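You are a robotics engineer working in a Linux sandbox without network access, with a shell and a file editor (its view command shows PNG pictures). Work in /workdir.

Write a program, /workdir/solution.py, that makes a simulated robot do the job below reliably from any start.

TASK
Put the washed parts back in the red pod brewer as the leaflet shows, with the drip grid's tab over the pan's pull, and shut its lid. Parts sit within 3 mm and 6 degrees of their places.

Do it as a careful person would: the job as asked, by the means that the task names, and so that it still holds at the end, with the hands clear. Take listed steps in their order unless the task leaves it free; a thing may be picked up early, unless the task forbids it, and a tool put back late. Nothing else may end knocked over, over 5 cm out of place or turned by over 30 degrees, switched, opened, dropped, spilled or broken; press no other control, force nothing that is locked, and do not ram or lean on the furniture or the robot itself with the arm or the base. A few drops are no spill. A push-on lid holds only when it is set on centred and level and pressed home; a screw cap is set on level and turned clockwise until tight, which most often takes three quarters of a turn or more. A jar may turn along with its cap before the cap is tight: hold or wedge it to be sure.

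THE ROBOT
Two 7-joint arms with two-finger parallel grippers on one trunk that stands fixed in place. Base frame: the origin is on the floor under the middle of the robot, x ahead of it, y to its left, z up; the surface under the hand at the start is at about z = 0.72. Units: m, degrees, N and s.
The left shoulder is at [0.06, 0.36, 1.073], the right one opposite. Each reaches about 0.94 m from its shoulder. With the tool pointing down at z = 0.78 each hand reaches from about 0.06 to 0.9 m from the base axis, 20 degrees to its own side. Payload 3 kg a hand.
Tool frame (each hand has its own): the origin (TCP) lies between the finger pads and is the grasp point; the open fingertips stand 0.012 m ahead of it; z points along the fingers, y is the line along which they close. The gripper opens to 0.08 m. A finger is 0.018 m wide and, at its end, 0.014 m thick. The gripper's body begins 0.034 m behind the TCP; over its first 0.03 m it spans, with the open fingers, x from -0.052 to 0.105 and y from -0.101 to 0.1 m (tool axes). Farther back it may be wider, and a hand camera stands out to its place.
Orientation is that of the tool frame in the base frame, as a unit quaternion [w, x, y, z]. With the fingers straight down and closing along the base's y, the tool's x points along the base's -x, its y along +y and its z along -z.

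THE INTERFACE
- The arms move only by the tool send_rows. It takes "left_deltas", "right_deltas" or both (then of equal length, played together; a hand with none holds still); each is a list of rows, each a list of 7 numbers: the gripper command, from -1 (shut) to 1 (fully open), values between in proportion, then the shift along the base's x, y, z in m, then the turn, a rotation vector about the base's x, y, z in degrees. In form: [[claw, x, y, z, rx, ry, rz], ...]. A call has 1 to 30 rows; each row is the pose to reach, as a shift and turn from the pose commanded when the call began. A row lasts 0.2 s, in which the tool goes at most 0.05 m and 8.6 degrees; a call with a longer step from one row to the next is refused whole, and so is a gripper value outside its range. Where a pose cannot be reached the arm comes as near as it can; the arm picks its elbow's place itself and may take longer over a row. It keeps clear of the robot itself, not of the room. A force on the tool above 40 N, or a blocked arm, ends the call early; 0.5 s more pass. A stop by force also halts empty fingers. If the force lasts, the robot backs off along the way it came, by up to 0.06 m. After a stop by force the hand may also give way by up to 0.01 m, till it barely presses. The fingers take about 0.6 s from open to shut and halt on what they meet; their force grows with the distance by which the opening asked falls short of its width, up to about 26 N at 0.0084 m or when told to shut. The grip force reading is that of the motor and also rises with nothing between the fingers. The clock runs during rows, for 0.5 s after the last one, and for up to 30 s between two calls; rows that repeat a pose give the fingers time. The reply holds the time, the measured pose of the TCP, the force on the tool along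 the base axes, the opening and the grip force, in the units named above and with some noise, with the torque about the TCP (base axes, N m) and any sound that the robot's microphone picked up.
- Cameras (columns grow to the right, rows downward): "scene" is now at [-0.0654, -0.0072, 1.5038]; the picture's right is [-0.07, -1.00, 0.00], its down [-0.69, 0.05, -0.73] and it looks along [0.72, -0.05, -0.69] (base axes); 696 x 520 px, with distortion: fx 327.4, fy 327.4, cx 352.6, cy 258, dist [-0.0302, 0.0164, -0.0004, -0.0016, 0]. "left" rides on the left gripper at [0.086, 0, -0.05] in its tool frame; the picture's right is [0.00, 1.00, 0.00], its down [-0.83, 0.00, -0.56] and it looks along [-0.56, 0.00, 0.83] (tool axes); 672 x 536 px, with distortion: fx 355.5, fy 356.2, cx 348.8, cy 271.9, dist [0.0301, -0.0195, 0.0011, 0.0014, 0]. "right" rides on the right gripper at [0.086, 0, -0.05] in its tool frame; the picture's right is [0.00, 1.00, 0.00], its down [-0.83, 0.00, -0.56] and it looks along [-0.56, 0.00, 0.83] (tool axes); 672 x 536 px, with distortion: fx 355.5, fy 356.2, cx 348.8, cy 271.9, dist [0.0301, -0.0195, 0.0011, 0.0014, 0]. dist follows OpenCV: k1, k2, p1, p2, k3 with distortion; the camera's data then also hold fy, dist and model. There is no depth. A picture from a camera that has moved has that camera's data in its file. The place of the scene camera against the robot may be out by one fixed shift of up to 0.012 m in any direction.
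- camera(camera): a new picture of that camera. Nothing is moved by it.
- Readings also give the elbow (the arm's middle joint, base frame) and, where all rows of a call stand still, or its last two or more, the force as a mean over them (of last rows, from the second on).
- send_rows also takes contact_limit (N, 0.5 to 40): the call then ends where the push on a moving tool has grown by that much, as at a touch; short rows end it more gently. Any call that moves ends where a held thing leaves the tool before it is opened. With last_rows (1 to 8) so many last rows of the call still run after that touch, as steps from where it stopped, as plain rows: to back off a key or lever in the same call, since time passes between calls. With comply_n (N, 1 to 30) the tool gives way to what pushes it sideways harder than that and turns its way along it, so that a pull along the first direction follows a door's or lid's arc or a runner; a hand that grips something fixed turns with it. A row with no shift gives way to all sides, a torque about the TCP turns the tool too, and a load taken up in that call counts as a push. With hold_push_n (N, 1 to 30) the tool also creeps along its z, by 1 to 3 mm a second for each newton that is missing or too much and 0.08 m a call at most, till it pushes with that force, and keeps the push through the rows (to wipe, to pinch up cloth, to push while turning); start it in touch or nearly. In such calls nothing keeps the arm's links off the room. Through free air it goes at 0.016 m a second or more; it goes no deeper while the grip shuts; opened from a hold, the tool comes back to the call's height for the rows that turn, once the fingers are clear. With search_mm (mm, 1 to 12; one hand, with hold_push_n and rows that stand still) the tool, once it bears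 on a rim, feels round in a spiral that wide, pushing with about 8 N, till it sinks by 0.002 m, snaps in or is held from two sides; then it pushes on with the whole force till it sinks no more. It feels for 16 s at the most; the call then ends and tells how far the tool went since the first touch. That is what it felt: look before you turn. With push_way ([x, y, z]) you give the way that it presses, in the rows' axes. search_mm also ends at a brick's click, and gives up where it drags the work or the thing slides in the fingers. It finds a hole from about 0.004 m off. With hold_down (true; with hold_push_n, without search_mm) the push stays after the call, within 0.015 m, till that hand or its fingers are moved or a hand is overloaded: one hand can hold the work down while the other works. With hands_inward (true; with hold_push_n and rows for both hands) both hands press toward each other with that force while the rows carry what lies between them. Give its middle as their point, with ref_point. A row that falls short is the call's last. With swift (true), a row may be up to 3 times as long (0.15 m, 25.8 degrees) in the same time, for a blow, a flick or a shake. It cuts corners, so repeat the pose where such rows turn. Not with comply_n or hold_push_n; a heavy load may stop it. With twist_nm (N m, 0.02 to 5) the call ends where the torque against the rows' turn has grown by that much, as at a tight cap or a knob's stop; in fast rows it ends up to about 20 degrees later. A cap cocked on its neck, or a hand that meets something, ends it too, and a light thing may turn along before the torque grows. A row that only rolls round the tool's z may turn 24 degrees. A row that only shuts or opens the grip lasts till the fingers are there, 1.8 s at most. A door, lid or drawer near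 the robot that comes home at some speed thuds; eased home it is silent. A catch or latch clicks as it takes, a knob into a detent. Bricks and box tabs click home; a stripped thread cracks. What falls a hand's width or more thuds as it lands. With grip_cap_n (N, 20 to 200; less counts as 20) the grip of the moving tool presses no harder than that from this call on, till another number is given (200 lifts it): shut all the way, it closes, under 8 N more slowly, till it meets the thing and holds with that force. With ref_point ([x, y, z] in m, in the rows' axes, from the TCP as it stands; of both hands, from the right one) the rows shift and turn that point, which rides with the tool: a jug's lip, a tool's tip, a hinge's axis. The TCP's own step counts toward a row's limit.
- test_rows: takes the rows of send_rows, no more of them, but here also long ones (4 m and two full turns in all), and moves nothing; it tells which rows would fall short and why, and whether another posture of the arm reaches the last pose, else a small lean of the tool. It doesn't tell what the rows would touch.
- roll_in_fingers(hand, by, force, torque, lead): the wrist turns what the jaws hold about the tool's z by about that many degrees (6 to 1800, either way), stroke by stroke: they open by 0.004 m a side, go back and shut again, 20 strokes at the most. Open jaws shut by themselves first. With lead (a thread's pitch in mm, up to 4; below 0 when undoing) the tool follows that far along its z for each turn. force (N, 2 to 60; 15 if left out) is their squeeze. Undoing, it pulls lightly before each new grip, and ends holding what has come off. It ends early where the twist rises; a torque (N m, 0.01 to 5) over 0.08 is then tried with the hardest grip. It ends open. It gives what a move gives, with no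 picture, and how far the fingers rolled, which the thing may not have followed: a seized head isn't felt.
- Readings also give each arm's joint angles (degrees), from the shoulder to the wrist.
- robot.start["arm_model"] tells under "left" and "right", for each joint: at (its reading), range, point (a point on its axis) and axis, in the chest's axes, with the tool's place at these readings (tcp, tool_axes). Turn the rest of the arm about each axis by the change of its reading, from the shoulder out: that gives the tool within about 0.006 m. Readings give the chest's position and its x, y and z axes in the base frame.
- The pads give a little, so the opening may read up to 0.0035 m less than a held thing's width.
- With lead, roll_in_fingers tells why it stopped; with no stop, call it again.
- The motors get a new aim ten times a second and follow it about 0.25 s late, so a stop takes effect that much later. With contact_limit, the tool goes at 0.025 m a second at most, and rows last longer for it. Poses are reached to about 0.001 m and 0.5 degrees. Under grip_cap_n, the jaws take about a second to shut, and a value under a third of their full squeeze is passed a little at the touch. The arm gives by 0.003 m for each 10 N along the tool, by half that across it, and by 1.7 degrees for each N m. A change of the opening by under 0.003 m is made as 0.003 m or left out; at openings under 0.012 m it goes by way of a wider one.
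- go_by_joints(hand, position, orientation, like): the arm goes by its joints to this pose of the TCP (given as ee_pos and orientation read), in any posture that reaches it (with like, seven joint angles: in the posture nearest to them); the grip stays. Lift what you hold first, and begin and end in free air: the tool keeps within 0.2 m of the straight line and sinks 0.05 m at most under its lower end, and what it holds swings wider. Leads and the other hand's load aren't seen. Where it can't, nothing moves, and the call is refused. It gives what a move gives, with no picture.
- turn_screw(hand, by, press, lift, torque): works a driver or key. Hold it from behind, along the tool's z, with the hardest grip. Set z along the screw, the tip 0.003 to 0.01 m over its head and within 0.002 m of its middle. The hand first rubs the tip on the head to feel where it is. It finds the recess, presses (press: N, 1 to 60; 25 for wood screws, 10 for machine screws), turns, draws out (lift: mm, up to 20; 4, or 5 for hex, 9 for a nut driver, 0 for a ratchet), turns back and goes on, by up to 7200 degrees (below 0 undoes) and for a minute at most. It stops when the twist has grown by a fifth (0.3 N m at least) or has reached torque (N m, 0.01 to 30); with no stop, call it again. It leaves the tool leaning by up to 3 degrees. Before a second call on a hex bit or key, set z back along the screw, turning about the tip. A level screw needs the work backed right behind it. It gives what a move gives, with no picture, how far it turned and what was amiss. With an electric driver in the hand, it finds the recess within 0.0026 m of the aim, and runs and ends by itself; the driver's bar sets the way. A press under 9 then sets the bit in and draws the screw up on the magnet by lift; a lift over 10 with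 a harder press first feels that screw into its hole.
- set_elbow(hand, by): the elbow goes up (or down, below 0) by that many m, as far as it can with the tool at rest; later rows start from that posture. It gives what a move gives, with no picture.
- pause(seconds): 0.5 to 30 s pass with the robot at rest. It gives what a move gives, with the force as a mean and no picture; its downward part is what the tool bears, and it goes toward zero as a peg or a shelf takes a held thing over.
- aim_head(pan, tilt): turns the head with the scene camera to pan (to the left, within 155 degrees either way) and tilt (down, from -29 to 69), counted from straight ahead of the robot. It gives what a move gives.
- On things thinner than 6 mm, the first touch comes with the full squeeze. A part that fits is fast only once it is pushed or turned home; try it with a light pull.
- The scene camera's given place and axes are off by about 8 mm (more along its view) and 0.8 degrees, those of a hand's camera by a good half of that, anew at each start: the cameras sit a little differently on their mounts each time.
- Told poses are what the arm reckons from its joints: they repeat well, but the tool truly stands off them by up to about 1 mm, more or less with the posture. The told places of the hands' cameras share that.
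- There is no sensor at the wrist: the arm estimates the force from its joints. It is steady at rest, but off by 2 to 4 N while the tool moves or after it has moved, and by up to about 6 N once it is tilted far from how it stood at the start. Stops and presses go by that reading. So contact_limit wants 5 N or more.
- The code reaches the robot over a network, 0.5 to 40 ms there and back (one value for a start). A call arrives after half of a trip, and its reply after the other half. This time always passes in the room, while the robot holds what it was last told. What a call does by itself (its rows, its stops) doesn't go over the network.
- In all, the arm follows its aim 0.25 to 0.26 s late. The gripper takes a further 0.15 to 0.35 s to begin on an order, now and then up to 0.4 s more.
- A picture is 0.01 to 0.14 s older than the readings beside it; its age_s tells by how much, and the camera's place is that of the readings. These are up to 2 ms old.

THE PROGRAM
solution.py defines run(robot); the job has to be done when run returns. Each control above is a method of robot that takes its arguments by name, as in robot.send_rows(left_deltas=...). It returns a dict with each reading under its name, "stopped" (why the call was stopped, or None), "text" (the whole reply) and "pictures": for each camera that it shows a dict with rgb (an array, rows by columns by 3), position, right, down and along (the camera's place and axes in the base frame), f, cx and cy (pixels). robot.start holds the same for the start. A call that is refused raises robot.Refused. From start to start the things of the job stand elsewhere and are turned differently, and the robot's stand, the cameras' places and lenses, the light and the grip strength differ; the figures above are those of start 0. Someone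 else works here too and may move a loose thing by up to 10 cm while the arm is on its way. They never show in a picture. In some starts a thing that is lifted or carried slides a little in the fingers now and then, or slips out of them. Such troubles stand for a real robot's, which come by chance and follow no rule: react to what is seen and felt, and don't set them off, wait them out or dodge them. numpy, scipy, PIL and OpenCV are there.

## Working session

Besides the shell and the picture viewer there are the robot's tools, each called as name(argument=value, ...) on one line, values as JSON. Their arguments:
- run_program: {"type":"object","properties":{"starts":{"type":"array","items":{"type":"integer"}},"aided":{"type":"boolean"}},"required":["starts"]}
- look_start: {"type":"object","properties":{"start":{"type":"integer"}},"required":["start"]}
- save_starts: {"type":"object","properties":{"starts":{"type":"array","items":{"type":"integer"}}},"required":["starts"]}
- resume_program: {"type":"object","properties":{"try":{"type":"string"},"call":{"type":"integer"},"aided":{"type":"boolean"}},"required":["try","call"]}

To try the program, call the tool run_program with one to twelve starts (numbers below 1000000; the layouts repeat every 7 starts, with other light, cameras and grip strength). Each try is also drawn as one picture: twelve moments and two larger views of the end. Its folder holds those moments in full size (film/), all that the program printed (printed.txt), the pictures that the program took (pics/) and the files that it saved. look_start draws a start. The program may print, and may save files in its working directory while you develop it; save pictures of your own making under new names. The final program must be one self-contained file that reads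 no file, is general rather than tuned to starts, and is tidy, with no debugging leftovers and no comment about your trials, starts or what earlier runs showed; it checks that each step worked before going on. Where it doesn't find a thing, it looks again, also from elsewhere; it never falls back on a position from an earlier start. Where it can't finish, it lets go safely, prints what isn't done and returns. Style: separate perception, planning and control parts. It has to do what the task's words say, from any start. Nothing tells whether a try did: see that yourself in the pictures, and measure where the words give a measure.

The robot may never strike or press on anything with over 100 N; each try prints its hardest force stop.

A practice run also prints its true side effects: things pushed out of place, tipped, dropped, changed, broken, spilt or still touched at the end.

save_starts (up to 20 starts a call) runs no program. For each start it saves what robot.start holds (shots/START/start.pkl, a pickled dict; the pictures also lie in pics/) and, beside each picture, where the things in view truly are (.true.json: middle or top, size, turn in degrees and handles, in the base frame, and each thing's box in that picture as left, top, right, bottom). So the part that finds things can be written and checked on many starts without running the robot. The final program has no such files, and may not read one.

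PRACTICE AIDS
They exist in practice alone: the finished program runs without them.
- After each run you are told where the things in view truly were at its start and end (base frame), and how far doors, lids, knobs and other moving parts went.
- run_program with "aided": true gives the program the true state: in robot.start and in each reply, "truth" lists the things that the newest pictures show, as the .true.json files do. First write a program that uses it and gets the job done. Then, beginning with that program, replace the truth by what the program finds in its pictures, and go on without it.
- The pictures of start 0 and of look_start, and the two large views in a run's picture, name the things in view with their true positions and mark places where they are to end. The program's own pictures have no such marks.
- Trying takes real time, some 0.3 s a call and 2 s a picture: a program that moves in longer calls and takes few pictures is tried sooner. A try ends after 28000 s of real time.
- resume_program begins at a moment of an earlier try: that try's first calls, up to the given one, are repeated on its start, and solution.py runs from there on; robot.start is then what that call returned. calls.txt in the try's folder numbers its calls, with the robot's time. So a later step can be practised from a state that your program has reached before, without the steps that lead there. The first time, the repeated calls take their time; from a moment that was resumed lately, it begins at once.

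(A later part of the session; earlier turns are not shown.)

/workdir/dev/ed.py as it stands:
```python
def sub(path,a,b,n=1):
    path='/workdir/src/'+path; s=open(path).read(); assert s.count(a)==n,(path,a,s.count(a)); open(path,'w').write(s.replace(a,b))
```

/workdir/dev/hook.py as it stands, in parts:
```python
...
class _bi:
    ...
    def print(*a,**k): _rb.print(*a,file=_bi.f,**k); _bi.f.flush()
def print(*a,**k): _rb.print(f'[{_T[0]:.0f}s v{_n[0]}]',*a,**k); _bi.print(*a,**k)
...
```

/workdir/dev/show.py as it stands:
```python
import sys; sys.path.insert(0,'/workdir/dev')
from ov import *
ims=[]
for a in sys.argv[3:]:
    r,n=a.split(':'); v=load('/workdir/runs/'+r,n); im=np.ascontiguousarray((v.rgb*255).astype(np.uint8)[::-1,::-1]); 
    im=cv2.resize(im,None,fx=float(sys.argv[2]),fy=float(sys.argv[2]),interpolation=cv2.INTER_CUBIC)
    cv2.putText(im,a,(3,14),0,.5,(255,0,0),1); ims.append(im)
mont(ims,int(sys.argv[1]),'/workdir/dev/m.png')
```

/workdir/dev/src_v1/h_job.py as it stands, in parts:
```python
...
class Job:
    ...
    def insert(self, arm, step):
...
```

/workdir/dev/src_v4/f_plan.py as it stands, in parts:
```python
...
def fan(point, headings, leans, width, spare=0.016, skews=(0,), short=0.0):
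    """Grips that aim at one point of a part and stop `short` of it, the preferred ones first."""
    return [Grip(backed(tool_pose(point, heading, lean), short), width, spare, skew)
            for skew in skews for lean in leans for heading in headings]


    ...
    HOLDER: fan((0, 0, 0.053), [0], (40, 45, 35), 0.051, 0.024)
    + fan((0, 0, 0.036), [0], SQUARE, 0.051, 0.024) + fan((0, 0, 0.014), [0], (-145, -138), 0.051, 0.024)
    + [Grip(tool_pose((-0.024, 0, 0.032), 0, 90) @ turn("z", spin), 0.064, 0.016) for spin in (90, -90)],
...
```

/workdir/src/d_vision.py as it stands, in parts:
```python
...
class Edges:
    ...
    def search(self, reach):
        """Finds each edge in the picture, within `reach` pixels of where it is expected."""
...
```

View /workdir/dev/m.png

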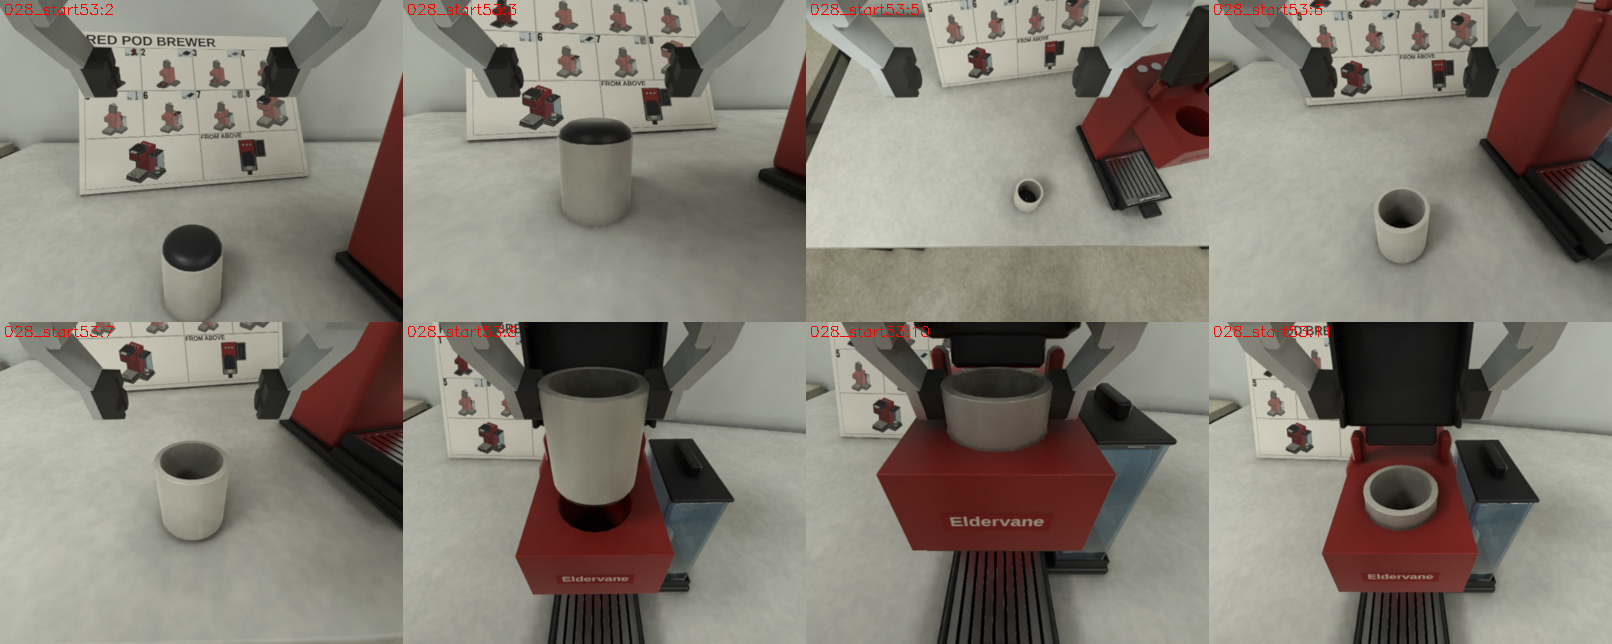

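```bash
cd /workdir && python3 - <<'EOF'
import sys; sys.path.insert(0,'dev')
from ed import sub
sub('f_plan.py','''fan((0, 0, 0.014), [0], (-145, -138)''','''fan((0, 0, 0.019), [0], (-145, -138)''')
EOF
bash dev/build.sh dev/x.py; for r in 60 61 62 59; do echo == $r; grep -n "ERR" runs/027_start$r/log.txt | python3 -c "
import sys,re
for l in sys.stdin:
    m=re.search(r'ERR \[([^\]]*)\]',l)
    if max(abs(float(x)) for x in m.group(1).split())>3: print(l[:230].rstrip())"; done
```

```text
== 60
91:[v44 t=270] (brewer 0.01 [0. 0. 0.]) held 0.00 hold [ 0.1  0.  -0.3 -0.1 -0.2 -0.1] at [-106.1 -199.6 -133.5   -0.2   -0.   -11.9] ERR [-14.3   0.7  -0.1] tilt 0.2/1
== 61
103:[v49 t=330] (brewer 0.61 [ 0.  -0.6  0.1]) held 0.68 hold [ -5.8  -0.2   5.8   0.3 -22.4   0.1] at [ 0.4 19.  10.6 22.3  0.2 -0. ] ERR [-3.6 12.  -3.4] tilt 22.4/0
== 62
109:[v45 t=301] (brewer 0.79 [ 0.1 -0.2 -0.1]) placed water filter 0.64 [ 0.7  0.4 -2.1 -0.6 -0.1  0. ] ERR [-0.6  1.7 -3.4] tilt 0.5/0
121:[v48 t=336] (brewer 0.28 [0. 0. 0.]) held 0.14 hold [ 0.5  0.   0.5  0.  -0.2 -0.1] at [ 0.6  5.1 21.4 -0.4 -0.1  0.2] ERR [-1.1  5.  -3.3] tilt 0.3/0
123:[v49 t=338] (brewer 0.29 [0. 0. 0.]) held 0.13 hold [ 0.5  0.   0.5  0.  -0.2 -0.1] at [ 0.4  0.3 12.7 -0.4 -0.1  0.2] ERR [-0.7  4.5 -4. ] tilt 0.4/0
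125:[v50 t=341] (brewer 0.22 [0. 0. 0.]) held 0.54 hold [ 0.2 -0.5 -0.5  0.2  0.2 -0.5] at [ 1.1 -0.5  6.3 -0.4 -0.6  0.5] ERR [ 0.1  4.9 -2.4] tilt 0.8/1
128:[v51 t=344] (brewer 0.24 [0. 0. 0.]) held 0.47 hold [ 0.2 -0.5 -0.5  0.2  0.2 -0.5] at [ 1.1  5.2 12.  -0.8 -0.4  0.5] ERR [ 0.2  4.3 -2.7] tilt 0.9/1
130:[v52 t=346] (brewer 0.23 [0. 0. 0.]) held 0.50 hold [ 0.2 -0.5 -0.5  0.2  0.2 -0.5] at [-0.2  0.2 11.4  0.1  0.3 -0.1] ERR [-0.1  5.1 -2.3] tilt 0.3/1
132:[v53 t=348] (brewer 0.21 [0. 0. 0.]) held 0.41 hold [ 0.2 -0.5 -0.5  0.2  0.2 -0.5] at [ 0.3  0.4  6.4 -0.   0.2 -0.1] ERR [ 0.3  5.4 -2.3] tilt 0.2/1
135:[v54 t=352] (brewer 0.21 [0. 0. 0.]) held 0.39 hold [ 0.2 -0.5 -0.5  0.2  0.2 -0.5] at [ 0.9  5.4  8.9  0.   0.3 -0.1] ERR [ 0.2  5.4 -2.8] tilt 0.2/1
137:[v55 t=354] (brewer 0.23 [0. 0. 0.]) held 0.36 hold [ 0.2 -0.5 -0.5  0.2  0.2 -0.5] at [ 0.5 -0.6 12.2  0.   0.3 -0.1] ERR [-0.2  5.5 -2.5] tilt 0.2/1
139:[v56 t=356] (brewer 0.24 [0. 0. 0.]) held 0.34 hold [ 0.2 -0.5 -0.5  0.2  0.2 -0.5] at [ 1.   0.2 12.1  0.   0.3 -0.1] ERR [-0.   4.5 -2.6] tilt 0.3/1
146:[v59 t=364] (brewer 0.23 [0. 0. 0.]) held 0.63 hold [ 1.5  0.1 -2.2  0.1  0.6 -0.1] at [-1.3 -0.5 11.6  0.   0.1  0.1] ERR [ 0.1  3.1 -2.1] tilt 0.2/0
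== 59
108:[v52 t=336] (brewer 0.00 [0. 0. 0.]) held 0.87 hold [-5.2 -0.   0.9  0.1  0.2 -0.1] at [   8.  -202.2 -133.5    0.     0.5    8.4] ERR [ 6.1 -0.3 -0.7] tilt 0.3/0
```

resume_program(try="027_start53", call=200, aided=true)

```text
start 53: the program ran to its end; ended at 583 s after 91 calls; force stops 0; side effects: none; picture: runs/029_start53/film.png
truly, at the start (base frame, m): red pod brewer middle [0.714, -0.038, 0.833], turned -78.0 degrees; pod holder middle [0.733, 0.121, 0.752], turned -91.0 degrees; slim water tank middle [0.835, -0.437, 0.8], turned -80.0 degrees; water filter middle [0.717, -0.214, 0.793], turned -69.0 degrees; tank cover middle [0.915, -0.229, 0.733], turned -3.0 degrees; black drip pan middle [0.679, 0.223, 0.733], turned -91.0 degrees; drip grid middle [0.84, 0.257, 0.73], turned -65.0 degrees; red pod brewer lid middle [0.736, 0.004, 0.992], turned to 105.0 degrees (shut 0.0, open 105.0)
truly, at the end (base frame, m): red pod brewer middle [0.711, -0.038, 0.833], turned -78.0 degrees; slim water tank middle [0.762, -0.086, 0.812], turned -78.0 degrees; water filter middle [0.763, -0.086, 0.809], turned -13.0 degrees; tank cover middle [0.763, -0.086, 0.898], turned -78.0 degrees; black drip pan middle [0.638, -0.017, 0.745], turned -78.0 degrees; drip grid middle [0.652, -0.015, 0.762], turned -78.0 degrees; red pod brewer lid middle [0.667, -0.01, 0.939], turned to -0.0 degrees (shut 0.0, open 105.0)
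truly, parts that move: red pod brewer lid turns from 0 (shut) to 105 (open) degrees: 105 at the start, -0 to 105 on the way, -0 at the end
[437s v4] Setback: the left arm has no free way.
```

```bash
cd /workdir && cut -c1-220 runs/029_start53/log.txt | head -36; sed -n 1,22p runs/029_start53/joints.txt | cut -c1-170; python3 dev/show.py 4 .6 $(for i in 3 4 5 6 7 8 9 10; do echo 029_start53:$i; done)
```

```text
[v1 t=380] inplace pod holder 0.0
find pod holder 0.33 (0.7543,0.2276,0.7200) yaw -0.1 tilt 0 0.9s
find pod holder 0.17 (1.0004,0.0452,0.7454) yaw -78.1 tilt 90 5.1s
find pod holder 0.63 (0.7899,0.2268,0.7304) yaw 177.3 tilt 36 4.4s
find pod holder 1.00 (0.7577,0.2270,0.7840) yaw 179.9 tilt 180 0.8s

PLAN pod holder at (0.7577,0.2270,0.7840) yaw 179.9 tilt 180: ('pod holder', 'left', 'w 0.051 heading -0 lean 35 stop', '(0.6190,0.2275,0.7454) yaw -138.9 tilt 90') 1.9s
[v2 t=398] follow pod holder True 0.83 [0.3 0.2 0.2 1.6]
[v3 t=400] follow pod holder True 0.89 [ 2.3 -0.6 -0.7  0.6]
  feel False [ 1.1  1.6 -1.8] short [0.1 0.2 0.4]
  gap 0.0505 40.7
[v4 t=426] (brewer 0.00 [0. 0. 0.]) held 0.56 hold [13.3 -0.  17.3  0.1 -2.9  0.2] at [  9.1 260.6 -91.7 -94.9 -52.5 -89.8] ERR [-0.7  0.3 -0.8] tilt 93.0/94
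  feel False [ 2.6 -2.  -1.4] short [ 0.3  0.2 -0. ]
  feel False [ 1.3 -2.3 -1. ] short [0.2 0.7 0.6]

PLAN pod holder at (0.6190,0.2275,0.7454) yaw -138.9 tilt 90: ('pod holder', 'left', 'w 0.051 heading 70 lean 50 stop', '(0.7059,0.2577,0.7200) yaw 45.0 tilt 0') 0.6s
Setback: the left arm has no free way.
[v5 t=449] track True 0.77 (0.7065,-0.0022,0.7197) yaw 11.8 tilt 0

PLAN pod holder at (0.6190,0.2275,0.7454) yaw 22.2 tilt 90: ('pod holder', 'left', 'w 0.051 heading 70 lean 50 stop', '(0.7065,0.2578,0.7200) yaw 45.0 tilt 0') 0.6s
[v6 t=457] follow pod holder True 0.91 [ 0.1  7.   0.6 -0. ]
[v7 t=459] follow pod holder True 0.73 [ 0.2 -0.2  0.1 -0. ]
  feel False [-3.6  4.2 -0.9] short [ 0.2 -0.1 -0.4]
  gap 0.0509 40.7
[v8 t=477] (brewer 0.00 [0. 0. 0.]) held 0.72 hold [ 0.4  0.  -0.3 -0.1  0.5 -0.1] at [  88.2  253.6 -118.4    0.1    0.5   33.3] ERR [-0.4 -0.  -0.2] tilt 0.4/1
  feel False [ 0.8 -0.9 -0.7] short [-0.3  0.6 -0. ]
  feel False [ 1.5 -0.5 -0.6] short [ 0.2 -0.6  0.3]

PLAN pod holder at (0.7065,0.2578,0.7200) yaw 45.0 tilt 0: ('pod holder', 'left', 'w 0.051 heading -15 lean 15 stop', None) 0.4s
[v9 t=493] follow pod holder True 1.00 [ 0.3 -0.2 -0.6 -1.3]
[v10 t=495] follow pod holder True 1.00 [-0.1 -0.   0.1  0.1]
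  feel False [-1.5  2.4 -1.2] short [0.  0.7 0.2]
  gap 0.0502 41.2
TRY pod holder
[v11 t=511] (brewer 0.82 [-0.1 -0.3 -0.2]) held 0.92 hold [ 0.2 -0.  -0.1 -0.   0.3  0.1] at [-0.8  0.8 68.7  0.4  0.4 -0.1] ERR [-0.8 -0.4 -0.5] tilt 0.6/0
  feel False [-1.5  1.7 -2.1] short [0.8 0.6 1.2]
379 v0 left [0.58 0.26 1.09] h 0 lean 8 [21.1, 0.6, -10.8, 113.5, 1.8, 73.6, 9.8] [0.144, 0.3439, 1.3878] [-1.7  1.4  0.2]
380 v0 left [0.58 0.26 1.09] h -0 lean 8 [21.1, 0.8, -10.8, 113.1, 1.5, 74.1, 9.6] [0.1451, 0.344, 1.3881] [-1.1 -0.6 -1.1]
396 v1 left [0.73 0.23 0.91] h -0 lean 35 [28.0, 28.5, -18.1, 120.8, -10.1, -2.1, 24.4] [0.2659, 0.28, 1.313] [ 0.7  0.1 -1.7]
398 v1 left [0.73 0.23 0.91] h -0 lean 35 [28.0, 28.4, -18.2, 120.8, -10.1, -2.1, 24.4] [0.266, 0.2799, 1.3143] [ 0.7  0.1 -1.8]
400 v2 left [0.73 0.23 0.81] h -2 lean 35 [25.9, 42.4, -16.2, 116.8, -9.1, -12.4, 24.8] [0.314, 0.2619, 1.2531] [-0.3  1.1 -0.9]
401 v3 left [0.74 0.23 0.79] h -4 lean 35 [20.3, 46.5, -11.7, 112.0, -11.8, -12.8, 23.0] [0.333, 0.2769, 1.2318] [ 1.   1.9 -1. ]
404 v3 left [0.76 0.23 0.77] h -4 lean 35 [19.1, 51.3, -10.8, 106.6, -11.6, -12.2, 22.9] [0.3458, 0.277, 1.2081] [ 1.1  1.6 -1.8]
406 v3 left [0.76 0.23 0.77] h -4 lean 35 [19.1, 51.3, -10.7, 106.6, -11.6, -12.2, 22.9] [0.3458, 0.277, 1.2081] [ 0.8  1.7 -1.5]
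407 v3 left [0.76 0.23 0.79] h -4 lean 35 [18.9, 48.3, -10.5, 108.2, -11.9, -11.0, 22.6] [0.3391, 0.28, 1.2219] [ 2.5  1.8 -1.7]
410 v3 left [0.65 0.24 0.79] h -4 lean 35 [27.4, 40.0, -16.9, 130.7, -8.1, -24.1, 21.9] [0.3052, 0.2598, 1.264] [-0.5 -0.5 -2.4]
415 v3 left [0.65 0.24 0.8 ] h -47 lean 1 [-14.9, 37.8, 26.3, 112.8, -28.3, 36.8, -16.7] [0.3129, 0.389, 1.2772] [-1.6  2.6 -2.2]
421 v3 left [0.65 0.24 0.81] h -88 lean 37 [1.9, 41.3, 20.8, 100.7, -52.4, 68.4, -35.7] [0.326, 0.3222, 1.2589] [-0.7 -0.3 -1.9]
424 v3 left [0.62 0.24 0.81] h -110 lean 55 [10.4, 37.3, 15.8, 112.7, -74.3, 69.7, -32.2] [0.3061, 0.2919, 1.276] [ 1.3 -1.3 -3. ]
426 v3 left [0.63 0.24 0.78] h -110 lean 55 [11.4, 42.8, 14.6, 109.7, -75.6, 68.9, -30.3] [0.3241, 0.2861, 1.2509] [ 0.4 -0.8 -1.2]
428 v4 left [0.62 0.23 0.77] h -110 lean 58 [13.6, 44.8, 15.9, 108.0, -75.9, 73.9, -28.3] [0.326, 0.2731, 1.242] [ 0.5 -2.6 -2.2]
430 v4 left [0.62 0.23 0.75] h -110 lean 58 [14.1, 47.5, 15.2, 106.4, -76.7, 73.4, -27.1] [0.3328, 0.269, 1.2281] [ 2.6 -2.  -1.4]
432 v4 left [0.62 0.23 0.74] h -110 lean 58 [14.1, 48.5, 14.9, 106.1, -77.4, 72.4, -26.5] [0.3357, 0.269, 1.223] [ 1.3 -2.3 -1. ]
433 v4 left [0.62 0.23 0.74] h -110 lean 58 [14.1, 48.7, 14.9, 105.8, -77.0, 72.7, -26.5] [0.3359, 0.2689, 1.2222] [-0.4 -2.1 -0.4]
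435 v4 left [0.6  0.18 0.77] h -110 lean 58 [17.0, 45.9, 17.5, 106.0, -72.8, 76.6, -27.4] [0.322, 0.2541, 1.2359] [ 0.6 -0.9 -2.3]
437 v4 left [0.58 0.18 0.78] h -110 lean 58 [17.2, 43.1, 18.2, 110.8, -72.0, 76.5, -25.2] [0.3132, 0.254, 1.2499] [ 1.7 -1.8 -1.2]
439 v4 left [0.55 0.18 0.78] h -110 lean 58 [17.5, 40.4, 19.0, 115.1, -71.1, 76.4, -23.2] [0.3041, 0.2548, 1.263] [ 0.6 -2.5 -0.6]
441 v4 left [0.55 0.18 0.91] h -110 lean 58 [15.5, 23.2, 22.2, 120.8, -63.7, 79.5, -33.9] [0.2389, 0.2782, 1.3329] [ 1.8 -5.2 -1.8]
```

View /workdir/dev/m.png

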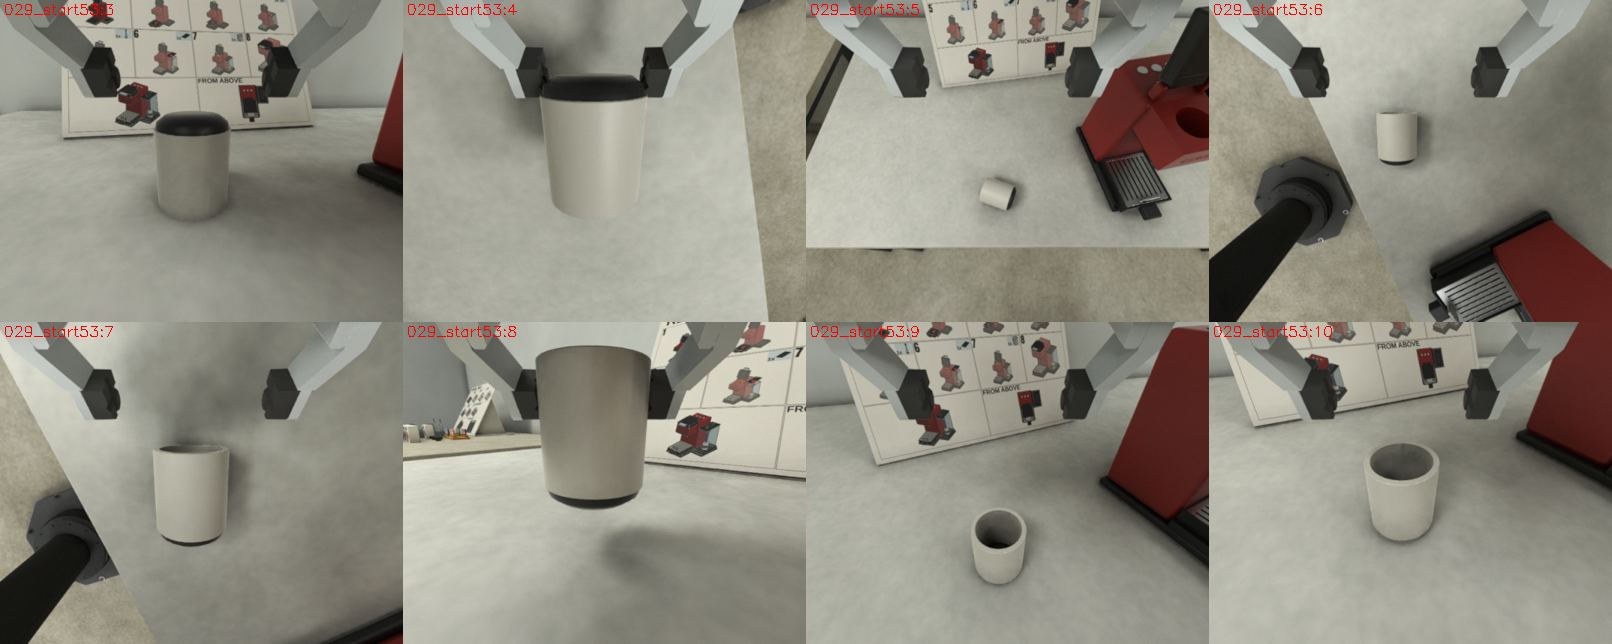

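```bash
cd /workdir && sed -n 92,152p runs/027_start62/log.txt | cut -c1-200
```

```text
  gap 0.0199 25.2
TRY water filter
[v40 t=260] (brewer 0.97 [ 0.4  0.6 -0.2]) held 0.88 hold [ 5.2  1.  -5.7 -0.3 -1.1 -0.8] at [ -0.2  -0.7 179.    0.8  -0.1   1.1] ERR [ 0.3  0.3 -1.3] tilt 1.0/0
  feel False [0.1 0.5 1. ] short [ 1.  -5.   4.1]
[v41 t=264] (brewer 0.96 [ 0.1  0.5 -0.1]) held 0.86 hold [ 5.2  1.  -5.7 -0.3 -1.1 -0.8] at [  0.9  -0.6 166.6   0.   -0.3   0. ] ERR [-0.3  0.8 -0.9] tilt 0.6/1
  feel False [ 1.5 -0.1  1.1] short [ 0.7 -4.5  3.4]
[v42 t=266] (brewer 0.95 [-0.  -0.   0.2]) held 0.88 hold [ 5.2  1.  -5.7 -0.3 -1.1 -0.8] at [ -0.2   0.  166.    0.   -0.3   0. ] ERR [-0.4 -0.1 -1.4] tilt 0.6/1
  feel False [ 0.3 -0.2  1. ] short [ 0.5 -3.6  2.8]
[v43 t=272] (brewer 0.83 [-0.4 -0.6 -0. ]) held 0.88 hold [ 5.2  1.  -5.7 -0.3 -1.1 -0.8] at [-0.4  0.6 59.4 -0.2  0.4 -0.4] ERR [-0.2  0.1 -0.8] tilt 0.2/1
  feel False [0.1 1.  6.6] short [ 1.1 -4.9  6.6]
[v44 t=277] (brewer 0.45 [0. 0. 0.]) held 0.00 hold [ 5.2  1.  -5.7 -0.3 -1.1 -0.8] at [ 0.3 -0.3  6.2  0.1 -0.1  0.1] ERR [ 0.5  0.2 -1.1] tilt 0.4/1
<<short right 6 mm 0.2 deg goal (0.7403,-0.0998,0.8756) yaw -71.1 tilt 166 heading 109 stretch 0.639 [3.6, 45.9, 18.6, 81.9, 1.3, 53.9, -92.9] >>
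  feel True [0.9 0.4 2.4] short [ 0.3 -0.  12.7]
  press 12 [ 0.1  0.5 11.4] z 0.9021
  press 22 [-2.6 -1.3 21.6] z 0.8967
  press 30 [-3.3 -1.9 29.8] z 0.8967
<<short right 18 mm 0.8 deg goal (0.7418,-0.1007,0.9187) yaw -70.3 tilt 165 heading 110 stretch 0.641 [2.8, 44.4, 19.8, 81.4, 1.8, 56.3, -93.4] >>
[v45 t=301] (brewer 0.79 [ 0.1 -0.2 -0.1]) placed water filter 0.64 [ 0.7  0.4 -2.1 -0.6 -0.1  0. ] ERR [-0.6  1.7 -3.4] tilt 0.5/0
placed water filter 0.64 [ 0.3 -0.4 -0.   0.   0.   0. ] ERR [-0.3  0.1 -1.4] tilt 0.3/0

PLAN tank cover at (0.8431,-0.2887,0.7201) yaw 80.0 tilt 0: ('tank cover', 'right', 'w 0.047 heading -10 lean 30 stop', None) 0.2s
<<short right 5 mm 0.2 deg goal (0.7796,-0.1936,0.9271) yaw -130.1 tilt 158 heading 50 stretch 0.593 [2.1, 35.0, 10.5, 95.8, 14.3, 32.9, -50.9] >>
[v46 t=312] follow tank cover True 0.97 [-0.7  1.5 -0.9 -0. ]
<<short right 5 mm 0.3 deg goal (0.8177,-0.2835,0.7953) yaw 169.9 tilt 150 heading -10 stretch 0.602 [23.3, 53.3, -17.8, 94.5, 15.3, 6.2, 11.4] >>
[v47 t=315] follow tank cover True 0.97 [-0.3  1.3 -0.3  0. ]
<<short right 5 mm 0.3 deg goal (0.8311,-0.2856,0.7719) yaw 169.9 tilt 150 heading -10 stretch 0.620 [21.7, 57.9, -17.0, 89.3, 15.2, 6.6, 11.6] >>
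  feel False [2.  1.  0.6] short [0.3 0.7 0.6]
  gap 0.0495 25.1
TRY tank cover
[v48 t=336] (brewer 0.28 [0. 0. 0.]) held 0.14 hold [ 0.5  0.   0.5  0.  -0.2 -0.1] at [ 0.6  5.1 21.4 -0.4 -0.1  0.2] ERR [-1.1  5.  -3.3] tilt 0.3/0
  feel False [ 0.3  0.2 -1.5] short [ 1.3 -4.6  2.9]
[v49 t=338] (brewer 0.29 [0. 0. 0.]) held 0.13 hold [ 0.5  0.   0.5  0.  -0.2 -0.1] at [ 0.4  0.3 12.7 -0.4 -0.1  0.2] ERR [-0.7  4.5 -4. ] tilt 0.4/0
  feel True [ 0.5 -0.2  0.4] short [ 1.3 -5.1  8.5]
[v50 t=341] (brewer 0.22 [0. 0. 0.]) held 0.54 hold [ 0.2 -0.5 -0.5  0.2  0.2 -0.5] at [ 1.1 -0.5  6.3 -0.4 -0.6  0.5] ERR [ 0.1  4.9 -2.4] tilt 0.8/1
<<short right 6 mm 0.1 deg goal (0.7411,-0.1053,0.9247) yaw -70.1 tilt 150 heading 110 stretch 0.646 [-9.0, 47.2, 31.6, 79.2, 7.8, 61.3, -99.5] >>
TRY tank cover
[v51 t=344] (brewer 0.24 [0. 0. 0.]) held 0.47 hold [ 0.2 -0.5 -0.5  0.2  0.2 -0.5] at [ 1.1  5.2 12.  -0.8 -0.4  0.5] ERR [ 0.2  4.3 -2.7] tilt 0.9/1
  feel False [ 1.  -0.5 -0.4] short [ 0.9 -4.8  1.5]
[v52 t=346] (brewer 0.23 [0. 0. 0.]) held 0.50 hold [ 0.2 -0.5 -0.5  0.2  0.2 -0.5] at [-0.2  0.2 11.4  0.1  0.3 -0.1] ERR [-0.1  5.1 -2.3] tilt 0.3/1
  feel True [0.4 0.1 0.7] short [ 1.7 -4.6  9.7]
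[v53 t=348] (brewer 0.21 [0. 0. 0.]) held 0.41 hold [ 0.2 -0.5 -0.5  0.2  0.2 -0.5] at [ 0.3  0.4  6.4 -0.   0.2 -0.1] ERR [ 0.3  5.4 -2.3] tilt 0.2/1
<<short right 6 mm 0.1 deg goal (0.7403,-0.1057,0.9224) yaw -71.1 tilt 150 heading 109 stretch 0.646 [-9.3, 47.6, 31.8, 79.0, 8.3, 61.7, -99.2] >>
TRY tank cover
[v54 t=352] (brewer 0.21 [0. 0. 0.]) held 0.39 hold [ 0.2 -0.5 -0.5  0.2  0.2 -0.5] at [ 0.9  5.4  8.9  0.   0.3 -0.1] ERR [ 0.2  5.4 -2.8] tilt 0.2/1
  feel False [ 0.3  0.4 -1.9] short [ 0.7 -6.1  2.4]
[v55 t=354] (brewer 0.23 [0. 0. 0.]) held 0.36 hold [ 0.2 -0.5 -0.5  0.2  0.2 -0.5] at [ 0.5 -0.6 12.2  0.   0.3 -0.1] ERR [-0.2  5.5 -2.5] tilt 0.2/1
  feel False [ 0.1  0.4 -0.6] short [ 0.7 -4.7  2.4]
[v56 t=356] (brewer 0.24 [0. 0. 0.]) held 0.34 hold [ 0.2 -0.5 -0.5  0.2  0.2 -0.5] at [ 1.   0.2 12.1  0.   0.3 -0.1] ERR [-0.   4.5 -2.6] tilt 0.3/1
  feel True [ 1.2 -0.7  1.6] short [ 1.9 -4.7  9.5]
[v57 t=358] (brewer 0.23 [0. 0. 0.]) held 0.67 hold [ 1.5  0.1 -2.2  0.1  0.6 -0.1] at [ 1.5 -2.1  7.  -0.5  0.1 -0.5] ERR [ 0.2  2.6 -1.7] tilt 0.3/1
<<short right 5 mm 0.2 deg goal (0.7414,-0.1053,0.9231) yaw -71.0 tilt 150 heading 109 stretch 0.647 [-9.2, 47.8, 31.8, 78.6, 8.3, 62.0, -99.1] >>
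TRY tank cover
[v58 t=362] (brewer 0.22 [0. 0. 0.]) held 0.68 hold [ 1.5  0.1 -2.2  0.1  0.6 -0.1] at [ 1.1  2.6 10.5 -0.5  0.3 -0.4] ERR [ 0.3  2.9 -2.2] tilt 0.3/1
  feel False [ 0.7 -0.9 -0.5] short [ 1.4 -5.5  2.1]
[v59 t=364] (brewer 0.23 [0. 0. 0.]) held 0.63 hold [ 1.5  0.1 -2.2  0.1  0.6 -0.1] at [-1.3 -0.5 11.6  0.   0.1  0.1] ERR [ 0.1  3.1 -2.1] tilt 0.2/0
  feel False [ 0.  -0.3  3.5] short [ 0.6 -4.4  3.5]
[v60 t=366] (brewer 0.21 [0. 0. 0.]) held 0.73 hold [ 2.1 -0.1 -2.4  0.1  0.6 -0. ] at [-1.3  0.2  0.2  0.2 -0.   0. ] ERR [-0.1  2.7 -1.5] tilt 0.5/0
<<short right 6 mm 0.1 deg goal (0.7387,-0.1036,0.9106) yaw -70.2 tilt 149 heading 110 stretch 0.644 [-9.5, 48.5, 32.1, 79.8, 8.5, 60.1, -100.5] >>
  feel True [ 0.6 -0.2 -0.7] short [0.2 0.1 7.3]
  press 12 [ 0.4  0.5 11.5] z 0.9266
  press 22 [-2.7 -0.3 21.7] z 0.9265
```

```bash
cd /workdir && sed -n 66,92p runs/027_start62/log.txt | cut -c1-200; sed -n 152,175p runs/027_start62/log.txt | cut -c1-200; awk '$1>=225 && $1<=345' runs/027_start62/joints.txt | cut -c1-170; grep -c "<<short" runs/02[2-7]_*/log.txt | sort -t: -k2 -n | tail -8
```

```text
<<short right 6 mm 0.3 deg goal (0.6789,-0.4218,0.9492) yaw -83.8 tilt 165 heading 96 stretch 0.554 [-22.3, 23.1, 14.1, 105.6, 10.6, 56.7, -111.6] >>
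[v31 t=203] follow water tank True 0.93 [ 0.1 -1.6 -0.7  0.5]
<<short right 6 mm 0.6 deg goal (0.6789,-0.4237,0.9184) yaw -83.3 tilt 165 heading 97 stretch 0.550 [-22.5, 25.5, 14.1, 107.0, 11.1, 52.7, -113.0] >>
[v32 t=206] follow water tank True 0.90 [ 0.  -0.1 -0.2 -0. ]
<<short right 6 mm 0.3 deg goal (0.6778,-0.4162,0.8919) yaw -83.4 tilt 165 heading 97 stretch 0.545 [-21.7, 27.7, 14.1, 108.0, 10.4, 49.4, -112.9] >>
  feel False [ 1.1 -0.8  1.8] short [-0.4 -0.4  0.6]
  gap 0.0031 25.1
TRY water tank
[v33 t=221] (brewer 0.73 [-0.5  0.  -1.2]) held 0.89 hold [ 2.9  1.2 -3.1  0.1 -0.2 -0. ] at [ 0.5 -0.1 31.1 -0.3 -0.  -0.6] ERR [-0.5  0.7 -0.9] tilt 0.2/0
  feel False [ 0.3  0.1 -0.6] short [ 0.8 -4.3  2.9]
[v34 t=225] (brewer 0.63 [ 0.   0.  -0.3]) held 0.88 hold [ 2.9  1.2 -3.2  0.1 -0.2 -0.1] at [-0.2  0.9 17.8  0.2  0.1  0.5] ERR [-0.1  0.8 -1.5] tilt 0.4/1
  feel False [ 1.7 -0.2  0.1] short [ 0.7 -4.2  3.7]
[v35 t=226] (brewer 0.65 [-0.1 -0.  -0.1]) held 0.88 hold [ 2.9  1.2 -3.2  0.1 -0.2 -0.1] at [ 0.4  0.1 18.5 -0.  -0.2  0. ] ERR [ 0.1  0.3 -1. ] tilt 0.4/1
  feel False [ 0.1 -0.2  3.3] short [ 1.  -4.2  4.4]
[v36 t=228] (brewer 0.52 [-0.1 -0.   0.2]) held 0.72 hold [ 3.   1.2 -3.2  0.2 -0.1 -0.1] at [ 0.5 -0.5  0.1 -0.2 -0.1  0.1] ERR [ 0.3  0.2 -1.1] tilt 0.3/0
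<<short right 5 mm 0.0 deg goal (0.6933,-0.1196,0.8743) yaw -70.8 tilt 165 heading 109 stretch 0.590 [-0.9, 37.9, 21.4, 97.1, 2.6, 47.6, -94.6] >>
[v37 t=233] (brewer 0.89 [0.4 0.  0.1]) placed water tank 0.78 [ 0.6  2.1 -1.2  0.5 -0.2 -0.2] ERR [ 0.2  1.9 -2.2] tilt 0.7/0
placed water tank 0.77 [ 0.2  0.6 -0.  -0.  -0.   0.5] ERR [ 0.2  1.  -1. ] tilt 0.3/0

PLAN water filter at (0.7251,-0.2738,0.7200) yaw -0.0 tilt 0: ('water filter', 'right', 'w 0.02 heading 45 lean 15 stop', None) 0.7s
<<short right 5 mm 0.4 deg goal (0.7150,-0.2839,0.9421) yaw -135.0 tilt 165 heading 45 stretch 0.535 [-3.1, 22.9, 8.6, 110.5, 11.0, 36.2, -48.5] >>
[v38 t=240] follow water filter True 0.89 [-0.3  0.  -0.8  0.7]
<<short right 6 mm 0.4 deg goal (0.7146,-0.2838,0.9113) yaw -134.3 tilt 165 heading 46 stretch 0.532 [-3.4, 25.1, 9.0, 112.3, 11.4, 31.8, -50.0] >>
[v39 t=243] follow water filter True 0.97 [ 0.2  0.2 -0.8 -0.8]
<<short right 5 mm 0.1 deg goal (0.7196,-0.2786,0.8841) yaw -134.1 tilt 165 heading 46 stretch 0.537 [-2.9, 28.8, 9.2, 111.2, 11.1, 29.2, -50.3] >>
  feel False [ 0.8 -0.1  2. ] short [-0.1  0.   0. ]
  gap 0.0199 25.2
  press 22 [-2.7 -0.3 21.7] z 0.9265
  press 30 [-5.6 -1.1 30.4] z 0.9266
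<<short right 18 mm 0.5 deg goal (0.7408,-0.1013,0.9486) yaw -70.3 tilt 162 heading 110 stretch 0.645 [-3.1, 44.0, 27.2, 80.4, -0.5, 59.8, -92.1] >>
[v61 t=389] (brewer 0.78 [-0.   0.6 -0.1]) Setback: the tank cover does not sit right.
<<short right 6 mm 0.2 deg goal (0.6619,-0.1826,1.0323) yaw -125.1 tilt 175 heading 55 stretch 0.549 [-0.6, 13.8, 17.1, 107.6, -1.5, 55.1, -38.0] >>
[v62 t=398] track True 0.77 (0.6726,-0.0303,0.7194) yaw 19.3 tilt 0
<<short right 5 mm 0.1 deg goal (0.5824,-0.2593,1.0861) yaw -179.6 tilt 172 heading 0 stretch 0.527 [-1.1, 0.8, 11.4, 113.2, 1.7, 74.0, 9.4] >>
[v63 t=401] inplace tank cover 0.48
find tank cover 0.00 (0.8640,-0.0400,0.7200) yaw 30.0 tilt 0 1.6s
<<short right 5 mm 0.4 deg goal (0.6000,-0.4000,1.0600) yaw -165.0 tilt 180 heading 15 stretch 0.493 [-8.0, -1.0, 3.7, 120.8, 0.1, 60.2, -19.0] >>
[v64 t=406] inplace tank cover 0.92
find tank cover 0.00 (0.8480,0.0960,0.7200) yaw -66.0 tilt 0 1.5s
<<short right 5 mm 0.2 deg goal (0.7465,-0.1216,0.9642) yaw -70.2 tilt 162 heading 110 stretch 0.648 [-1.0, 39.9, 21.7, 79.3, 4.7, 63.9, -95.8] >>
  feel True [0.3 0.  1.6] short [ 0.1 -0.4  6.8]
  press 12 [-2.4 -0.8 11.8] z 0.9269
  press 22 [-3.5 -1.3 21.4] z 0.9268
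  press 30 [-7.9 -2.5 29.7] z 0.9267
<<short right 17 mm 0.5 deg goal (0.7401,-0.1009,0.9487) yaw -70.0 tilt 162 heading 110 stretch 0.643 [0.6, 42.7, 22.0, 80.5, 4.2, 59.7, -95.1] >>
[v65 t=433] (brewer 0.79 [-0.1  0.2 -0.5]) placed tank cover 0.86 [-1.4 -2.4  0.4 -0.   0.1 -0.5] ERR [-0.5  0.9 -1.2] tilt 0.2/0
placed tank cover 0.87 [-1.2 -2.1 -0.   0.   0.  -0.5] ERR [-0.5  1.3 -1.6] tilt 0.3/0

PLAN pod holder at (0.7030,0.1152,0.7198) yaw -0.7 tilt 0: ('pod holder', 'left', 'w 0.051 heading -46 lean 15 stop', None) 0.4s
<<short right 5 mm 0.2 deg goal (0.6700,-0.4400,1.0300) yaw -160.0 tilt 180 heading 20 stretch 0.552 [-7.4, 13.8, -0.6, 106.1, 0.3, 60.2, -28.1] >>
[v66 t=446] follow pod holder True 1.00 [-0.5 -0.4 -0.1 -1.5]
225 v33 right [ 0.69 -0.12  0.9 ] h 110 lean 15 [-1.4, 36.3, 21.9, 96.7, 3.2, 49.9, -95.0] [0.3101, -0.335, 1.282] [ 0.3  0.1 -0.6]
226 v34 right [ 0.69 -0.12  0.9 ] h 109 lean 15 [-1.3, 36.0, 21.8, 97.2, 3.2, 49.3, -94.6] [0.308, -0.335, 1.284] [ 1.7 -0.2  0.1]
228 v35 right [ 0.69 -0.12  0.88] h 109 lean 15 [-0.9, 37.8, 21.4, 97.1, 2.6, 47.7, -94.6] [0.315, -0.3341, 1.2749] [ 0.1 -0.2  3.3]
231 v36 right [ 0.69 -0.12  0.88] h 109 lean 15 [-0.9, 37.9, 21.4, 97.1, 2.6, 47.6, -94.6] [0.315, -0.3341, 1.2749] [ 0.1 -0.3  1.7]
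233 v36 right [ 0.7  -0.14  0.93] h 109 lean 15 [-2.9, 33.2, 22.2, 96.1, 3.6, 53.4, -95.3] [0.2979, -0.3411, 1.2959] [ 0.7 -0.1 -0.4]
237 v37 right [ 0.72 -0.29  0.94] h 45 lean 15 [-3.1, 22.9, 8.6, 110.5, 11.0, 36.2, -48.5] [0.2581, -0.359, 1.3332] [1.2 0.7 0.5]
238 v37 right [ 0.71 -0.28  0.94] h 45 lean 15 [-3.0, 22.8, 8.9, 111.3, 11.0, 35.0, -48.9] [0.2579, -0.3581, 1.3332] [ 0.8 -0.8  1.5]
240 v37 right [ 0.71 -0.28  0.94] h 45 lean 15 [-3.0, 22.8, 8.9, 111.3, 11.0, 35.0, -48.9] [0.2579, -0.3581, 1.3332] [ 0.5 -0.7  1.5]
242 v38 right [ 0.71 -0.29  0.92] h 45 lean 15 [-3.4, 25.1, 9.0, 112.3, 11.4, 31.8, -50.0] [0.268, -0.359, 1.325] [0.9 0.3 1.3]
243 v38 right [ 0.71 -0.28  0.91] h 46 lean 15 [-3.2, 25.9, 9.1, 111.7, 11.2, 31.6, -50.1] [0.2712, -0.3589, 1.3219] [-0.5 -0.7  0.7]
245 v39 right [ 0.72 -0.28  0.89] h 46 lean 15 [-2.9, 28.8, 9.2, 111.2, 11.1, 29.2, -50.3] [0.284, -0.3582, 1.3109] [0.3 0.  1.7]
246 v39 right [ 0.72 -0.28  0.88] h 46 lean 15 [-2.6, 29.5, 9.1, 110.4, 10.9, 29.2, -49.9] [0.2869, -0.357, 1.3081] [ 0.9 -1.5  0.4]
249 v39 right [ 0.72 -0.27  0.86] h 46 lean 15 [-2.0, 33.4, 9.1, 108.9, 10.6, 26.8, -49.8] [0.3019, -0.3561, 1.2921] [ 0.8 -0.1  2. ]
250 v39 right [ 0.72 -0.27  0.86] h 46 lean 15 [-1.5, 33.3, 8.6, 108.8, 10.1, 26.9, -49.2] [0.302, -0.354, 1.2922] [2.  0.4 0. ]
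251 v39 right [ 0.72 -0.27  0.88] h 46 lean 15 [-1.6, 31.1, 8.6, 109.0, 9.9, 29.0, -48.7] [0.293, -0.3541, 1.3011] [ 0.8  0.1 -1. ]
254 v39 right [ 0.73 -0.23  0.88] h 46 lean 15 [2.4, 32.4, 8.2, 106.9, 8.5, 29.1, -44.0] [0.2981, -0.3378, 1.2961] [ 2.3 -1.7  0.3]
257 v39 right [ 0.73 -0.23  1.05] h 62 lean 15 [-2.9, 19.5, 12.8, 98.6, 9.2, 53.2, -57.9] [0.242, -0.351, 1.3441] [ 1.1  0.2 -0.8]
260 v39 right [ 0.74 -0.11  1.05] h 110 lean 15 [1.7, 36.2, 21.6, 72.5, 2.4, 73.0, -91.1] [0.3081, -0.322, 1.283] [-0.4 -0.7 -0.7]
264 v40 right [ 0.74 -0.1   1.04] h 109 lean 14 [2.1, 36.2, 21.3, 74.3, 1.9, 70.6, -90.1] [0.3071, -0.3213, 1.2829] [0.1 0.5 1. ]
266 v41 right [ 0.74 -0.1   1.04] h 109 lean 14 [2.0, 36.0, 21.3, 74.8, 2.0, 70.4, -90.1] [0.307, -0.321, 1.2841] [ 1.5 -0.1  1.1]
272 v42 right [ 0.74 -0.1   0.93] h 108 lean 14 [2.6, 42.1, 20.2, 80.4, 0.6, 59.5, -90.7] [0.3281, -0.3192, 1.2549] [ 0.3 -0.2  1. ]
277 v43 right [ 0.74 -0.1   0.88] h 109 lean 14 [3.7, 46.0, 18.5, 81.8, 1.3, 54.0, -92.8] [0.3389, -0.316, 1.2359] [0.1 1.  6.6]
282 v44 right [ 0.74 -0.1   0.88] h 109 lean 14 [3.6, 45.9, 18.6, 81.9, 1.3, 53.9, -92.9] [0.339, -0.316, 1.237] [1.4 1.2 1.3]
283 v44 right [ 0.74 -0.12  0.93] h 109 lean 14 [2.1, 41.8, 19.2, 81.2, 1.9, 58.9, -93.2] [0.3271, -0.3231, 1.2571] [-0.3  0.3 -1.9]
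285 v44 right [ 0.74 -0.12  0.93] h 109 lean 14 [2.1, 41.8, 19.2, 81.2, 1.9, 58.9, -93.2] [0.3271, -0.3231, 1.2571] [-0.2  0.2 -2.2]
286 v44 right [ 0.74 -0.1   0.91] h 110 lean 15 [3.1, 43.9, 19.6, 80.8, 1.8, 57.5, -93.2] [0.3328, -0.318, 1.247] [ 0.3 -1.1  1.1]
287 v44 right [ 0.74 -0.1   0.9 ] h 110 lean 15 [3.1, 44.3, 19.6, 81.1, 1.7, 56.8, -93.2] [0.3341, -0.3169, 1.245] [0.9 0.4 2.4]
290 v44 right [ 0.74 -0.1   0.9 ] h 110 lean 15 [3.1, 44.4, 19.5, 81.3, 1.6, 56.4, -93.2] [0.335, -0.3171, 1.2443] [ 0.1  0.5 11.4]
292 v44 right [ 0.74 -0.1   0.9 ] h 110 lean 15 [3.3, 45.0, 19.4, 81.1, 1.4, 55.8, -93.2] [0.336, -0.3169, 1.2421] [-2.6 -1.3 21.6]
295 v44 right [ 0.74 -0.1   0.9 ] h 110 lean 15 [3.3, 45.0, 19.3, 81.1, 1.3, 55.5, -93.2] [0.336, -0.3171, 1.2408] [-3.3 -1.9 29.8]
296 v44 right [ 0.74 -0.1   0.9 ] h 110 lean 15 [2.8, 44.4, 19.8, 81.4, 1.8, 56.3, -93.4] [0.3352, -0.3188, 1.244] [ 1.1 -1.  -1. ]
298 v44 right [ 0.74 -0.1   0.92] h 110 lean 15 [3.0, 43.2, 19.8, 80.6, 1.5, 57.9, -92.8] [0.331, -0.318, 1.25] [-0.2 -0.6 -1.1]
299 v44 right [ 0.74 -0.11  0.95] h 110 lean 15 [2.2, 41.2, 20.1, 79.6, 1.8, 61.0, -93.0] [0.3251, -0.3209, 1.2601] [ 1.1  0.3 -0.7]
301 v44 right [ 0.74 -0.11  0.95] h 110 lean 15 [2.2, 41.2, 20.1, 79.6, 1.8, 61.0, -93.0] [0.3251, -0.3209, 1.2601] [ 1.   0.4 -0.8]
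305 v45 right [ 0.78 -0.2   0.93] h 50 lean 22 [2.1, 35.0, 10.5, 95.8, 14.3, 32.9, -50.9] [0.3068, -0.3359, 1.2859] [ 0.4  0.4 -0.8]
306 v45 right [ 0.78 -0.19  0.93] h 50 lean 22 [2.4, 35.4, 10.5, 95.5, 14.2, 33.2, -50.5] [0.308, -0.3349, 1.283] [ 2.  -1.   1.1]
310 v45 right [ 0.82 -0.28  0.91] h -10 lean 30 [28.0, 41.1, -23.8, 98.3, 13.2, 15.4, 11.8] [0.3088, -0.2649, 1.262] [0.8 1.1 1.1]
312 v45 right [ 0.82 -0.28  0.91] h -10 lean 30 [28.0, 41.1, -23.8, 98.3, 13.3, 15.4, 11.8] [0.3088, -0.2649, 1.262] [0.8 1.  1.1]
314 v46 right [ 0.81 -0.28  0.8 ] h -10 lean 30 [23.3, 53.3, -17.8, 94.5, 15.3, 6.2, 11.4] [0.3462, -0.2642, 1.1989] [1.2 0.3 2.3]
315 v46 right [ 0.82 -0.28  0.8 ] h -10 lean 30 [23.2, 54.0, -18.0, 93.3, 14.9, 6.7, 11.2] [0.3471, -0.264, 1.1951] [0.4 1.2 0.5]
316 v47 right [ 0.83 -0.29  0.77] h -10 lean 30 [21.7, 57.9, -17.0, 89.3, 15.2, 6.6, 11.6] [0.3569, -0.2679, 1.1739] [2.2 1.4 0.4]
318 v47 right [ 0.83 -0.29  0.77] h -10 lean 30 [21.9, 59.2, -17.7, 87.3, 15.0, 7.5, 12.1] [0.3581, -0.2669, 1.1669] [0.7 1.5 0.9]
320 v47 right [ 0.84 -0.29  0.75] h -10 lean 30 [20.1, 64.2, -16.7, 80.9, 14.9, 8.9, 12.3] [0.3681, -0.273, 1.139] [2.  1.  0.6]
322 v47 right [ 0.84 -0.29  0.75] h -10 lean 30 [20.1, 64.2, -16.7, 80.9, 14.9, 8.8, 12.3] [0.3681, -0.273, 1.139] [2.  0.7 0.9]
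323 v47 right [ 0.84 -0.29  0.77] h -10 lean 30 [20.5, 61.4, -17.1, 82.9, 14.7, 9.7, 12.1] [0.364, -0.2718, 1.155] [ 1.3  1.  -1.6]
327 v47 right [ 0.84 -0.29  0.94] h -10 lean 30 [25.8, 42.9, -23.5, 90.2, 13.5, 21.7, 10.9] [0.318, -0.2719, 1.253] [ 2.1  1.7 -0.2]
331 v47 right [ 0.79 -0.2   0.94] h 50 lean 30 [-5.3, 36.6, 18.9, 96.5, 19.3, 26.8, -57.4] [0.3118, -0.3572, 1.28] [ 1.4 -0.6  0.1]
336 v47 right [ 0.74 -0.11  0.94] h 110 lean 30 [-8.8, 46.5, 31.8, 79.1, 7.9, 61.8, -98.9] [0.341, -0.3591, 1.2399] [ 1.2 -0.8 -0.5]
338 v48 right [ 0.74 -0.11  0.93] h 110 lean 30 [-9.0, 47.2, 31.6, 79.2, 7.8, 61.3, -99.5] [0.343, -0.361, 1.2358] [ 0.3  0.2 -1.5]
341 v49 right [ 0.74 -0.11  0.92] h 110 lean 30 [-9.2, 47.8, 31.7, 79.5, 8.0, 60.5, -100.1] [0.3449, -0.3621, 1.233] [ 0.5 -0.2  0.4]
343 v50 right [ 0.74 -0.11  0.93] h 110 lean 29 [-9.0, 47.2, 31.6, 79.2, 7.8, 61.3, -99.5] [0.3431, -0.3609, 1.2362] [ 0.3 -0.7 -2. ]
344 v50 right [ 0.74 -0.1   0.93] h 110 lean 29 [-8.6, 47.3, 31.7, 79.5, 7.8, 60.8, -99.2] [0.3431, -0.3591, 1.2361] [ 0.7 -0.7 -1. ]
runs/026_start50/log.txt:5
runs/026_start52/log.txt:5
runs/027_start54/log.txt:5
runs/027_start55/log.txt:5
runs/027_start64/log.txt:5
runs/023_start32/log.txt:15
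runs/022_start29/log.txt:25
runs/027_start62/log.txt:30
```

save_starts(starts=[62,29,32,55])

```text
shots/62: start.pkl, pics/000_scene.true.json, pics/000_right.true.json, pics/000_left.true.json
shots/29: start.pkl, pics/000_scene.true.json, pics/000_right.true.json, pics/000_left.true.json
shots/32: start.pkl, pics/000_scene.true.json, pics/000_right.true.json, pics/000_left.true.json
shots/55: start.pkl, pics/000_scene.true.json, pics/000_right.true.json, pics/000_left.true.json
```

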